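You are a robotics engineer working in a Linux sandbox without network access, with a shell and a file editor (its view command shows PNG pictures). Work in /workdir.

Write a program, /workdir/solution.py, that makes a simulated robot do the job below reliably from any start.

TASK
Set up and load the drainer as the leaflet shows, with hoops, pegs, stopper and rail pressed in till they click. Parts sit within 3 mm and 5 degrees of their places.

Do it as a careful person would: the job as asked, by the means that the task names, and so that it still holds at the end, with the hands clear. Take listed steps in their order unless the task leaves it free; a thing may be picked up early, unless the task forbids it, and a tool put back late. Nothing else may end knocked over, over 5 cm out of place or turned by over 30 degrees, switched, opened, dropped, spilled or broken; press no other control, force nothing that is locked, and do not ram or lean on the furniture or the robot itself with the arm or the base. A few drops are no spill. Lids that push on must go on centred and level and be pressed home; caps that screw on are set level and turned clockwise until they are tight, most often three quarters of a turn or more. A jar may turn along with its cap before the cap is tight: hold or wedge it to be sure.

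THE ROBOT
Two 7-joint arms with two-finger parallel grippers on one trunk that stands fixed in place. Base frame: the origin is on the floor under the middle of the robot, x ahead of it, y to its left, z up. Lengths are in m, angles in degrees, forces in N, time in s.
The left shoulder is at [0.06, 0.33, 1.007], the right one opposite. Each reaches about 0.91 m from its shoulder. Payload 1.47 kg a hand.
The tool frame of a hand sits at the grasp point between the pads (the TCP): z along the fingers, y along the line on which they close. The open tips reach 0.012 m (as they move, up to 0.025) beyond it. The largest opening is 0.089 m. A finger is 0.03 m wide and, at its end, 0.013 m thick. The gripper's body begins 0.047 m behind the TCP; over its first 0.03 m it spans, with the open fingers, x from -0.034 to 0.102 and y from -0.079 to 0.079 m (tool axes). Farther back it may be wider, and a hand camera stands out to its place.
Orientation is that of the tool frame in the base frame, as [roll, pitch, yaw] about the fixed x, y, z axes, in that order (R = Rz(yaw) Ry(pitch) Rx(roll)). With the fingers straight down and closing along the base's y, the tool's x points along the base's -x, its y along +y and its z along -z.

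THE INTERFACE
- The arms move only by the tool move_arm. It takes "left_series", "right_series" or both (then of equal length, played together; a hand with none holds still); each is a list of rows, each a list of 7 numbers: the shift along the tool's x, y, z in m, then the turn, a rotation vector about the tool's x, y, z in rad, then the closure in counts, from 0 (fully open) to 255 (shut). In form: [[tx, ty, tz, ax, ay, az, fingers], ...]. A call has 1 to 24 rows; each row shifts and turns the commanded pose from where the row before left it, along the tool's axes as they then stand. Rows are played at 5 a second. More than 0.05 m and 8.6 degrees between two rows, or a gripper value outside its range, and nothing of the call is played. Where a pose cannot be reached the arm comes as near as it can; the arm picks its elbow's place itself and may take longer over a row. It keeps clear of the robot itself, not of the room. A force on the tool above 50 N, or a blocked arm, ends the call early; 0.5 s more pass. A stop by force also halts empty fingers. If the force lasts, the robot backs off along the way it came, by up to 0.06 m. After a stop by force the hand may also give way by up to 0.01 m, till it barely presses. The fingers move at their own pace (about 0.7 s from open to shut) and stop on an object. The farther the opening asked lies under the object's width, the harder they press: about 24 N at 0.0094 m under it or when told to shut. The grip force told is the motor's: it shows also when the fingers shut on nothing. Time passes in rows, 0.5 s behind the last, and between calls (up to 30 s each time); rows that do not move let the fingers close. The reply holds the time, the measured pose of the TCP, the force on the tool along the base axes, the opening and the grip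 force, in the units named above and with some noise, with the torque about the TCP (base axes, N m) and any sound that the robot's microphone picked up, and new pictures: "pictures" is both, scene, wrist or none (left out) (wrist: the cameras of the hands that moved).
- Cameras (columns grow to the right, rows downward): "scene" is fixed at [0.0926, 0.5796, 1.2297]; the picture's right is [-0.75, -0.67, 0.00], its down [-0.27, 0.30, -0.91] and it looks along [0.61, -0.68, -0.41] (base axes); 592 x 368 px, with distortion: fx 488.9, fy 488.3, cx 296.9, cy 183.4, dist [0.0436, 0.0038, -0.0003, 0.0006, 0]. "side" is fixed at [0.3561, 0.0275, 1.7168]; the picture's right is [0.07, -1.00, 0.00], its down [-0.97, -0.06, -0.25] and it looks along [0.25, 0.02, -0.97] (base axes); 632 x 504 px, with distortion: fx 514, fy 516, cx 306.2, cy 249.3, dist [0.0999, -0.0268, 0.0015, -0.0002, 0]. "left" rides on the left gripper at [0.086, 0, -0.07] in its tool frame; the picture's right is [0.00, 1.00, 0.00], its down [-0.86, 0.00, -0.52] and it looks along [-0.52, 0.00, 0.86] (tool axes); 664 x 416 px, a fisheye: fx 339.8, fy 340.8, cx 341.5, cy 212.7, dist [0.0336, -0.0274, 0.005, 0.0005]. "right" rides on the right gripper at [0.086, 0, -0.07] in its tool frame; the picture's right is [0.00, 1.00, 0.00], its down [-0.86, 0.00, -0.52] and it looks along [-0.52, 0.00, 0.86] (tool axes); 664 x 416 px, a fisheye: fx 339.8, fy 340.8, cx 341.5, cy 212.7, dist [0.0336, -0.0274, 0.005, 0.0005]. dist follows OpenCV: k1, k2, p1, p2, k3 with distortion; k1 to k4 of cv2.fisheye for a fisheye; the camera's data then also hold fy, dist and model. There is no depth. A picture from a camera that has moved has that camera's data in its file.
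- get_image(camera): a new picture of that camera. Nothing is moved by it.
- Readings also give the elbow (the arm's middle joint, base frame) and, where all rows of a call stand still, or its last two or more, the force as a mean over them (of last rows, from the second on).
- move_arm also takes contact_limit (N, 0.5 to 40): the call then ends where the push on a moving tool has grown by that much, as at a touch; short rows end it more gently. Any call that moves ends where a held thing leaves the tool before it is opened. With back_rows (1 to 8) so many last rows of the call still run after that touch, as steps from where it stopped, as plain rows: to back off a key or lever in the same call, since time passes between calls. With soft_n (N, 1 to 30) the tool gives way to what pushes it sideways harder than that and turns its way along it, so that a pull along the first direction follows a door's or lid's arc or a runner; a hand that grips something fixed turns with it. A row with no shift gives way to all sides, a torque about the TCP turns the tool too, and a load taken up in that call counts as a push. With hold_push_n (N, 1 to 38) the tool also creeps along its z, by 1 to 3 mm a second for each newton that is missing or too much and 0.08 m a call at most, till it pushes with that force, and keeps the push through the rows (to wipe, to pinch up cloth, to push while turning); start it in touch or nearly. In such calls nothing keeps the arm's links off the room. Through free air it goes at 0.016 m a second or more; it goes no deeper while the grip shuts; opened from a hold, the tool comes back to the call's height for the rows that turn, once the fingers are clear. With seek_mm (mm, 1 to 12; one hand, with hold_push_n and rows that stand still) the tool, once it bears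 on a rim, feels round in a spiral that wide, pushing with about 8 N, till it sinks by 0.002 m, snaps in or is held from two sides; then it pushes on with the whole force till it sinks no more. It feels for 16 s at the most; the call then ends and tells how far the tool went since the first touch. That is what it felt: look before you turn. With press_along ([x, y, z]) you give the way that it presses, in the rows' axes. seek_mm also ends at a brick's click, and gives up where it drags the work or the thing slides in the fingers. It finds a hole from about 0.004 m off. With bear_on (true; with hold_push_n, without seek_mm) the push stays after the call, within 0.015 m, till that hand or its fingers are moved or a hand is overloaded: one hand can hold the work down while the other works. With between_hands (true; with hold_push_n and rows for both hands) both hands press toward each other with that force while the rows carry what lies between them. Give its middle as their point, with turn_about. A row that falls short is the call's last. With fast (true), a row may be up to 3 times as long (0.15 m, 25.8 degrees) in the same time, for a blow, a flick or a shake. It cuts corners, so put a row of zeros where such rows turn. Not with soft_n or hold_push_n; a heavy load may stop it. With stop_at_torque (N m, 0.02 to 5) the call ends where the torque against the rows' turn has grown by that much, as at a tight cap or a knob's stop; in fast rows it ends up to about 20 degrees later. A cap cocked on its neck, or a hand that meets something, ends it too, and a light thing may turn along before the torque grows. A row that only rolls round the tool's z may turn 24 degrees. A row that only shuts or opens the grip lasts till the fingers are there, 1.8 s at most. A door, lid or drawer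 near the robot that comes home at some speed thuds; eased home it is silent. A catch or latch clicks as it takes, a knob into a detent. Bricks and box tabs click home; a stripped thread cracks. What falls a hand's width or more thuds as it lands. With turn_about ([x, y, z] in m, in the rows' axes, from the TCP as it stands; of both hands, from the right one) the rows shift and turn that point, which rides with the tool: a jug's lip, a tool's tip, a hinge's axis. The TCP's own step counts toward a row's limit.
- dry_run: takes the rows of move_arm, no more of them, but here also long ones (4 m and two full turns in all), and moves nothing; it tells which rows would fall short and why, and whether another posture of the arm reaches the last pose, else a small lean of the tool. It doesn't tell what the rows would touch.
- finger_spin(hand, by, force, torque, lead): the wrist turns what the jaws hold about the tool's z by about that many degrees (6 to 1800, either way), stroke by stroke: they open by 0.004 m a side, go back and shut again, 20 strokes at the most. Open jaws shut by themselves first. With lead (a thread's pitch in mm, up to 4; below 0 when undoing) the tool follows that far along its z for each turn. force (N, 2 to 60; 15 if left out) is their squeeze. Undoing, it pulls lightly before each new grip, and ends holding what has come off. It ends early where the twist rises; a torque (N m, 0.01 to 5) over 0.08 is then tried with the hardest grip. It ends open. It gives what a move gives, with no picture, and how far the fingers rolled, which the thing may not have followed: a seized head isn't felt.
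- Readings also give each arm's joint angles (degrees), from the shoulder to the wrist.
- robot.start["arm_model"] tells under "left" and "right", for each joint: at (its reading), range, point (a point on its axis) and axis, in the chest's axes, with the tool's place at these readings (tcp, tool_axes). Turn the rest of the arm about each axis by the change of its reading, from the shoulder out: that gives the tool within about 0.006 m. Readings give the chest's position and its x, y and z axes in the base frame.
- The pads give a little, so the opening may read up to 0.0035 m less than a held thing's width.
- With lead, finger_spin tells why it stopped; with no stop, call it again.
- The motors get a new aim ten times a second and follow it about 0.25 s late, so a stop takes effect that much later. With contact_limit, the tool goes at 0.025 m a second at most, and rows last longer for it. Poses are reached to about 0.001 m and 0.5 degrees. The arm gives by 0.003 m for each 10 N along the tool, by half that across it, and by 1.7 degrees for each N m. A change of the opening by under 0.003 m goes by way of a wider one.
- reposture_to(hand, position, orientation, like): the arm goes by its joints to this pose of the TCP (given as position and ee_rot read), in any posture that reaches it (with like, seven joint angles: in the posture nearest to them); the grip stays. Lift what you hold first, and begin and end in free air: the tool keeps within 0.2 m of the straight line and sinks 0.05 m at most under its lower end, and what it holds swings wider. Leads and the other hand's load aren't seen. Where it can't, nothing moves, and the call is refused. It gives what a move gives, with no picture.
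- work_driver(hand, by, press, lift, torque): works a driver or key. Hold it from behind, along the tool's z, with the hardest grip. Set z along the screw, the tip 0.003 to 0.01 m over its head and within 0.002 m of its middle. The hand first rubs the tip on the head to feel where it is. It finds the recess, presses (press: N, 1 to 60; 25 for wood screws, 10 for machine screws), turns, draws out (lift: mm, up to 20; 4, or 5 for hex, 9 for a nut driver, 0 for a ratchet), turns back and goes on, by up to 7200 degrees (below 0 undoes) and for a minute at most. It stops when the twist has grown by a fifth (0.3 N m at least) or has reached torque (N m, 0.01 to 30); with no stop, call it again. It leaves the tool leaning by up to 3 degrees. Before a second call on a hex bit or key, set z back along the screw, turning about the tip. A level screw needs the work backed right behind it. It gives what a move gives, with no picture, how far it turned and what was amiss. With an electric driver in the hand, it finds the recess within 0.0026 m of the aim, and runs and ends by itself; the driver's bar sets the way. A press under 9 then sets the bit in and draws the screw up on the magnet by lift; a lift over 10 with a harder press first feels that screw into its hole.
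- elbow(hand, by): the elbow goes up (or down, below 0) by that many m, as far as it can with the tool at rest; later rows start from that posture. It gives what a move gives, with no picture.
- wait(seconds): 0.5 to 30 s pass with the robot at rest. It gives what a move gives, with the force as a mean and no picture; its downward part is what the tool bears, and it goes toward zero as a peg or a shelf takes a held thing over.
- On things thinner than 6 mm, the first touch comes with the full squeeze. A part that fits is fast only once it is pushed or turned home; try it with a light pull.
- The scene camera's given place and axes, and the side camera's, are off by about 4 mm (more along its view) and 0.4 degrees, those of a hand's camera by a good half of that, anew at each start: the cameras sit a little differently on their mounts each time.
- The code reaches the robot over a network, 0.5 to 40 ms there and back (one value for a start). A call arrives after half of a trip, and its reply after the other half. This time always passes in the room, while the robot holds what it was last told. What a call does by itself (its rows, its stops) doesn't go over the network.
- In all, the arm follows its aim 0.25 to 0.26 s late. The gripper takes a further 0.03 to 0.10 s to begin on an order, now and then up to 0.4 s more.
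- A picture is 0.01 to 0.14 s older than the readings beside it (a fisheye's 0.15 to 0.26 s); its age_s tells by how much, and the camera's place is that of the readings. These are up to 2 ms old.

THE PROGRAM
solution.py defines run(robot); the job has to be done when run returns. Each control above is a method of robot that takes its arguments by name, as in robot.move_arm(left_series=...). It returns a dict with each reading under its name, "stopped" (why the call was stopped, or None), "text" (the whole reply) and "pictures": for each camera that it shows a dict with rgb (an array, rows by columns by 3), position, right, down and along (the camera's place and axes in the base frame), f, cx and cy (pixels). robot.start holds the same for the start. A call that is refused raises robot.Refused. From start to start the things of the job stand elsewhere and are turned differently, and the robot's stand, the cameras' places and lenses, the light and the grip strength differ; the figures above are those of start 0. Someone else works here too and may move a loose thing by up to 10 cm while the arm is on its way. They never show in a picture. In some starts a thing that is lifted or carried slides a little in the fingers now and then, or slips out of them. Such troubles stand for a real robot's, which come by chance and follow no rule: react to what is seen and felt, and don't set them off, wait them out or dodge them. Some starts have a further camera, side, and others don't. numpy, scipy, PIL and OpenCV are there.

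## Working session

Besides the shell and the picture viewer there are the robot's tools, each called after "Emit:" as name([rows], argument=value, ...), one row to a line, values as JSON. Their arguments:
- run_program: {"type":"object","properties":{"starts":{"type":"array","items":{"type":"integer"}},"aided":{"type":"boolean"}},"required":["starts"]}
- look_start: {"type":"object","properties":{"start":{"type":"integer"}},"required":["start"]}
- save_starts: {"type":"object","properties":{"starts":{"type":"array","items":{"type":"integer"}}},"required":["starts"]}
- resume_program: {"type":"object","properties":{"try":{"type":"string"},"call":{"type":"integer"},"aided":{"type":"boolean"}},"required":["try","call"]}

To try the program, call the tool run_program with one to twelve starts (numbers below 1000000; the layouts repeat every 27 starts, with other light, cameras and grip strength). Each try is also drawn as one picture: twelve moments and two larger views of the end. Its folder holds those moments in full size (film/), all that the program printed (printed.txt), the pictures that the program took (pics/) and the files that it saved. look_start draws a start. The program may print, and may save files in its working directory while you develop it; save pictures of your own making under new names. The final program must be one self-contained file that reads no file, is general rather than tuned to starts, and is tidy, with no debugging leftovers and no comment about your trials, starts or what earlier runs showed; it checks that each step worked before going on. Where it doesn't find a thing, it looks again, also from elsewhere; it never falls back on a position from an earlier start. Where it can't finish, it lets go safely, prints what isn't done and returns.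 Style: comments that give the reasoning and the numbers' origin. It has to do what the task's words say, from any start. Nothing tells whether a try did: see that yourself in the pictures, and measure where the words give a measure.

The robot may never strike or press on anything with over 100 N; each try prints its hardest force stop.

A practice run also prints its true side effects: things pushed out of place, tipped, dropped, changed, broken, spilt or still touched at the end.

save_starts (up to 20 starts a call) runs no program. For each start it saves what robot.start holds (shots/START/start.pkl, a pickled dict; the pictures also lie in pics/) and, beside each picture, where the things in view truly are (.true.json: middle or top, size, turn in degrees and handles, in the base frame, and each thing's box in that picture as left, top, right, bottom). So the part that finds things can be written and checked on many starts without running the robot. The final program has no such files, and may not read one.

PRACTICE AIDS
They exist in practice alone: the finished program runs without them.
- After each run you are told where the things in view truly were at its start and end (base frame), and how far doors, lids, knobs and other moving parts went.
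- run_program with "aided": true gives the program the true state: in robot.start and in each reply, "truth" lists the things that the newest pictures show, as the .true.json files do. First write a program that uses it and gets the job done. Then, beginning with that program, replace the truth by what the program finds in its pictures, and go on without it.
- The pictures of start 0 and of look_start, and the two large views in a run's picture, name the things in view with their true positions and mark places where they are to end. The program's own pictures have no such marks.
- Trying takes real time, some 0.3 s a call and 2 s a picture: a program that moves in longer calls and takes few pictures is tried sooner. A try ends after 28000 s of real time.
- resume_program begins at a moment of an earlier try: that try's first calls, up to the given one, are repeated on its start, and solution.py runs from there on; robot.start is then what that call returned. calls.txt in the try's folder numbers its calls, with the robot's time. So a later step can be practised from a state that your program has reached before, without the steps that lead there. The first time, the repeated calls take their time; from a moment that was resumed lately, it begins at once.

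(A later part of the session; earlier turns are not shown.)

Emit:
run_program(starts=[2,5,10,16], aided=true)

```text
start 2: the program ran to its end; ended at 654 s after 294 calls; force stops 0; side effects: drainer hoop0 is still touched; picture: runs/031_start2/film.png
truly, at the start (base frame, m): drainer base middle [0.701, 0.045, 0.767], turned -90.0 degrees; hooked cutlery cup middle [0.686, -0.226, 0.796], turned 32.0 degrees; cup divider middle [0.597, -0.166, 0.756], turned -177.0 degrees; saucer middle [0.716, 0.241, 0.813], turned -90.0 degrees; saucer middle [0.716, 0.306, 0.813], turned -89.0 degrees; amber tea glass middle [0.571, 0.235, 0.788], turned -90.0 degrees; amber tea glass middle [0.571, 0.325, 0.788], turned -90.0 degrees; saucer hoop middle [0.561, 0.155, 0.791], turned -90.0 degrees; saucer hoop middle [0.561, 0.11, 0.791], turned -90.0 degrees; saucer hoop middle [0.561, 0.065, 0.791], turned -90.0 degrees; orange peg middle [0.561, 0.015, 0.781], turned -90.0 degrees; orange peg middle [0.561, -0.03, 0.781], turned -90.0 degrees; black drain stopper middle [0.635, 0.203, 0.764], turned -173.0 degrees; steel rail middle [0.711, -0.14, 0.812], turned -90.0 degrees; brown parts board middle [0.656, 0.045, 0.778], turned -90.0 degrees; red checked tea towel middle [0.69, 0.538, 0.759]
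truly, at the end (base frame, m): drainer base middle [0.7, 0.046, 0.767], turned -90.0 degrees; hooked cutlery cup middle [0.686, -0.226, 0.796], turned 32.0 degrees; cup divider middle [0.597, -0.166, 0.756], turned -177.0 degrees; saucer middle [0.716, 0.306, 0.813], turned -111.0 degrees; saucer middle [0.716, 0.241, 0.813], turned -7.0 degrees; amber tea glass middle [0.571, 0.235, 0.788], turned -90.0 degrees; amber tea glass middle [0.571, 0.325, 0.788], turned -90.0 degrees; saucer hoop middle [0.701, 0.096, 0.811], turned -90.0 degrees; saucer hoop middle [0.7, 0.126, 0.799], turned -90.0 degrees; saucer hoop middle [0.7, 0.156, 0.799], turned -90.0 degrees; orange peg middle [0.561, 0.015, 0.781], turned -90.0 degrees; orange peg middle [0.735, 0.038, 0.789], turned -90.0 degrees; black drain stopper middle [0.635, 0.203, 0.764], turned -173.0 degrees; steel rail middle [0.711, -0.14, 0.812], turned -90.0 degrees; brown parts board middle [0.656, 0.045, 0.778], turned -90.0 degrees; drainer leaflet middle [0.899, 0.045, 0.873], turned -90.0 degrees
hoop: in place, 0.8 mm and 0.1 degrees off
hoop: in place, 0.5 mm and 0.4 degrees off
hoop: in place, 0.6 mm and 0.3 degrees off
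peg: a part came unclicked as the fingers opened
peg: in place, 0.5 mm and 0.1 degrees off
saucer: in place, 2.8 mm and 1.9 degrees off
saucer: the saucer is 5.3 mm and 2 degrees off its place
saucer: the saucer has unclicked a part
hoop: in place, 1.3 mm and 0.3 degrees off

start 5: the program ran to its end; ended at 653 s after 253 calls; force stops 0; side effects: drainer cup is still touched; picture: runs/031_start5/film.png
truly, at the start (base frame, m): drainer base middle [0.701, -0.055, 0.767], turned -90.0 degrees; hooked cutlery cup middle [0.623, -0.302, 0.796], turned -175.0 degrees; cup divider middle [0.544, -0.328, 0.756], turned 55.0 degrees; saucer middle [0.716, 0.141, 0.813], turned -90.0 degrees; saucer middle [0.716, 0.206, 0.813], turned -90.0 degrees; amber tea glass middle [0.571, 0.135, 0.788], turned -90.0 degrees; amber tea glass middle [0.571, 0.225, 0.788], turned -90.0 degrees; saucer hoop middle [0.561, 0.055, 0.791], turned -90.0 degrees; saucer hoop middle [0.561, 0.01, 0.791], turned -90.0 degrees; saucer hoop middle [0.561, -0.035, 0.791], turned -90.0 degrees; orange peg middle [0.561, -0.085, 0.781], turned -90.0 degrees; orange peg middle [0.561, -0.13, 0.781], turned -90.0 degrees; black drain stopper middle [0.773, -0.294, 0.764], turned -155.0 degrees; steel rail middle [0.711, -0.24, 0.812], turned -90.0 degrees; brown parts board middle [0.656, -0.055, 0.778], turned -90.0 degrees; yellow dish cloth middle [0.746, -0.514, 0.762]
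truly, at the end (base frame, m): drainer base middle [0.701, -0.055, 0.767], turned -90.0 degrees; hooked cutlery cup middle [0.715, -0.139, 0.868], turned -90.0 degrees; cup divider middle [0.655, -0.316, 0.756], turned -60.0 degrees; saucer middle [0.716, 0.141, 0.813], turned -90.0 degrees; saucer middle [0.716, 0.206, 0.813], turned -90.0 degrees; amber tea glass middle [0.571, 0.135, 0.788], turned -90.0 degrees; amber tea glass middle [0.571, 0.225, 0.788], turned -90.0 degrees; saucer hoop middle [0.561, 0.055, 0.791], turned -90.0 degrees; saucer hoop middle [0.561, 0.01, 0.791], turned -90.0 degrees; saucer hoop middle [0.561, -0.035, 0.791], turned -90.0 degrees; orange peg middle [0.561, -0.085, 0.781], turned -90.0 degrees; orange peg middle [0.561, -0.13, 0.781], turned -90.0 degrees; black drain stopper middle [0.773, -0.294, 0.764], turned -155.0 degrees; steel rail middle [0.716, -0.172, 0.82], turned 90.0 degrees; brown parts board middle [0.656, -0.055, 0.778], turned -90.0 degrees; drainer leaflet middle [0.899, -0.055, 0.873], turned -90.0 degrees
rail: in place, 1.6 mm and 0.2 degrees off
cup: in place, 1.2 mm and 1.8 degrees off
divider: there is no way to carry the divider
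divider: there is no way to carry the divider
divider: there is no way to carry the divider
divider: there is no way to carry the divider
divider: the divider has unclicked a part
rail: the rail was not where it had been
rail: in place, 1.2 mm and 0.5 degrees off

start 10: the program ran to its end; ended at 650 s after 272 calls; force stops 0; side effects: drainer rail is still touched; picture: runs/031_start10/film.png
truly, at the start (base frame, m): drainer base middle [0.701, 0.095, 0.767], turned -90.0 degrees; hooked cutlery cup middle [0.653, -0.163, 0.796], turned 53.0 degrees; cup divider middle [0.583, -0.073, 0.756], turned -151.0 degrees; saucer middle [0.716, 0.291, 0.813], turned -90.0 degrees; saucer middle [0.716, 0.356, 0.813], turned -90.0 degrees; amber tea glass middle [0.571, 0.285, 0.788], turned -90.0 degrees; amber tea glass middle [0.571, 0.375, 0.788], turned -90.0 degrees; saucer hoop middle [0.561, 0.205, 0.791], turned -90.0 degrees; saucer hoop middle [0.561, 0.16, 0.791], turned -90.0 degrees; saucer hoop middle [0.561, 0.115, 0.791], turned -90.0 degrees; orange peg middle [0.561, 0.065, 0.781], turned -90.0 degrees; orange peg middle [0.561, 0.02, 0.781], turned -90.0 degrees; black drain stopper middle [0.574, -0.191, 0.764], turned 57.0 degrees; steel rail middle [0.711, -0.09, 0.812], turned -90.0 degrees; brown parts board middle [0.656, 0.095, 0.778], turned -90.0 degrees; yellow dish cloth middle [0.746, -0.364, 0.762]
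truly, at the end (base frame, m): drainer base middle [0.7, 0.094, 0.767], turned -90.0 degrees; hooked cutlery cup middle [0.576, -0.066, 0.796], turned -90.0 degrees; cup divider middle [0.657, -0.166, 0.756], turned -150.0 degrees; saucer middle [0.716, 0.291, 0.813], turned -90.0 degrees; saucer middle [0.716, 0.356, 0.813], turned -90.0 degrees; amber tea glass middle [0.571, 0.285, 0.788], turned -90.0 degrees; amber tea glass middle [0.571, 0.375, 0.788], turned -90.0 degrees; saucer hoop middle [0.561, 0.205, 0.791], turned -90.0 degrees; saucer hoop middle [0.561, 0.16, 0.791], turned -90.0 degrees; saucer hoop middle [0.561, 0.115, 0.791], turned -90.0 degrees; orange peg middle [0.561, 0.065, 0.781], turned -90.0 degrees; orange peg middle [0.561, 0.02, 0.781], turned -90.0 degrees; black drain stopper middle [0.574, -0.191, 0.764], turned 57.0 degrees; steel rail middle [0.716, -0.023, 0.836], turned -90.0 degrees; brown parts board middle [0.656, 0.095, 0.778], turned -90.0 degrees; drainer leaflet middle [0.899, 0.095, 0.873], turned -90.0 degrees
rail: in place, 1.7 mm and 0.3 degrees off
cup: the cup has unclicked a part
rail: in place, 1.4 mm and 0.3 degrees off
cup: in place, 1.2 mm and 1.8 degrees off
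divider: the divider has unclicked a part
rail: the left arm did not get where it was sent
rail: the rail has shifted
rail: in place, 1.5 mm and 0.5 degrees off
cup: the cup has unclicked a part

start 16: the program ran to its end; ended at 444 s after 195 calls; force stops 0; side effects: none; picture: runs/031_start16/film.png
truly, at the start (base frame, m): drainer base middle [0.701, -0.005, 0.767], turned -90.0 degrees; hooked cutlery cup middle [0.681, -0.268, 0.796], turned -107.0 degrees; cup divider middle [0.595, -0.21, 0.756], turned -175.0 degrees; saucer middle [0.716, 0.191, 0.813], turned -90.0 degrees; saucer middle [0.716, 0.256, 0.813], turned -90.0 degrees; amber tea glass middle [0.571, 0.185, 0.788], turned -90.0 degrees; amber tea glass middle [0.571, 0.275, 0.788], turned -90.0 degrees; saucer hoop middle [0.561, 0.105, 0.791], turned -90.0 degrees; saucer hoop middle [0.561, 0.06, 0.791], turned -90.0 degrees; saucer hoop middle [0.561, 0.015, 0.791], turned -90.0 degrees; orange peg middle [0.561, -0.035, 0.781], turned -90.0 degrees; orange peg middle [0.561, -0.08, 0.781], turned -90.0 degrees; black drain stopper middle [0.591, -0.144, 0.764], turned 5.0 degrees; steel rail middle [0.711, -0.19, 0.812], turned -90.0 degrees; yellow dish cloth middle [0.746, -0.464, 0.762]; brown parts board middle [0.656, -0.005, 0.778], turned -90.0 degrees
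truly, at the end (base frame, m): drainer base middle [0.701, -0.005, 0.767], turned -90.0 degrees; hooked cutlery cup middle [0.681, -0.268, 0.796], turned -107.0 degrees; cup divider middle [0.595, -0.21, 0.756], turned -175.0 degrees; saucer middle [0.701, 0.092, 0.833], turned -83.0 degrees; saucer middle [0.701, 0.062, 0.833], turned -89.0 degrees; amber tea glass middle [0.736, -0.013, 0.796], turned -105.0 degrees; amber tea glass middle [0.571, 0.275, 0.788], turned -90.0 degrees; saucer hoop middle [0.701, 0.045, 0.799], turned -90.0 degrees; saucer hoop middle [0.701, 0.075, 0.799], turned -90.0 degrees; saucer hoop middle [0.701, 0.105, 0.799], turned -90.0 degrees; orange peg middle [0.561, -0.035, 0.781], turned -90.0 degrees; orange peg middle [0.736, -0.013, 0.789], turned -58.0 degrees; black drain stopper middle [0.591, -0.144, 0.764], turned 5.0 degrees; steel rail middle [0.711, -0.19, 0.812], turned -90.0 degrees; red checked tea towel middle [0.69, 0.488, 0.759]; yellow dish cloth middle [0.746, -0.464, 0.762]
hoop: in place, 0.8 mm and 0.2 degrees off
hoop: in place, 0.7 mm and 0.4 degrees off
hoop: a part came unclicked as the fingers opened
hoop: in place, 0.7 mm and 0.6 degrees off
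peg: in place, 0.3 mm and 0.2 degrees off
saucer: in place, 1.3 mm and 2.0 degrees off
saucer: in place, 2.6 mm and 1.0 degrees off
glass: in place, 1.3 mm and 0.7 degrees off
The drainer is set up and loaded.
```

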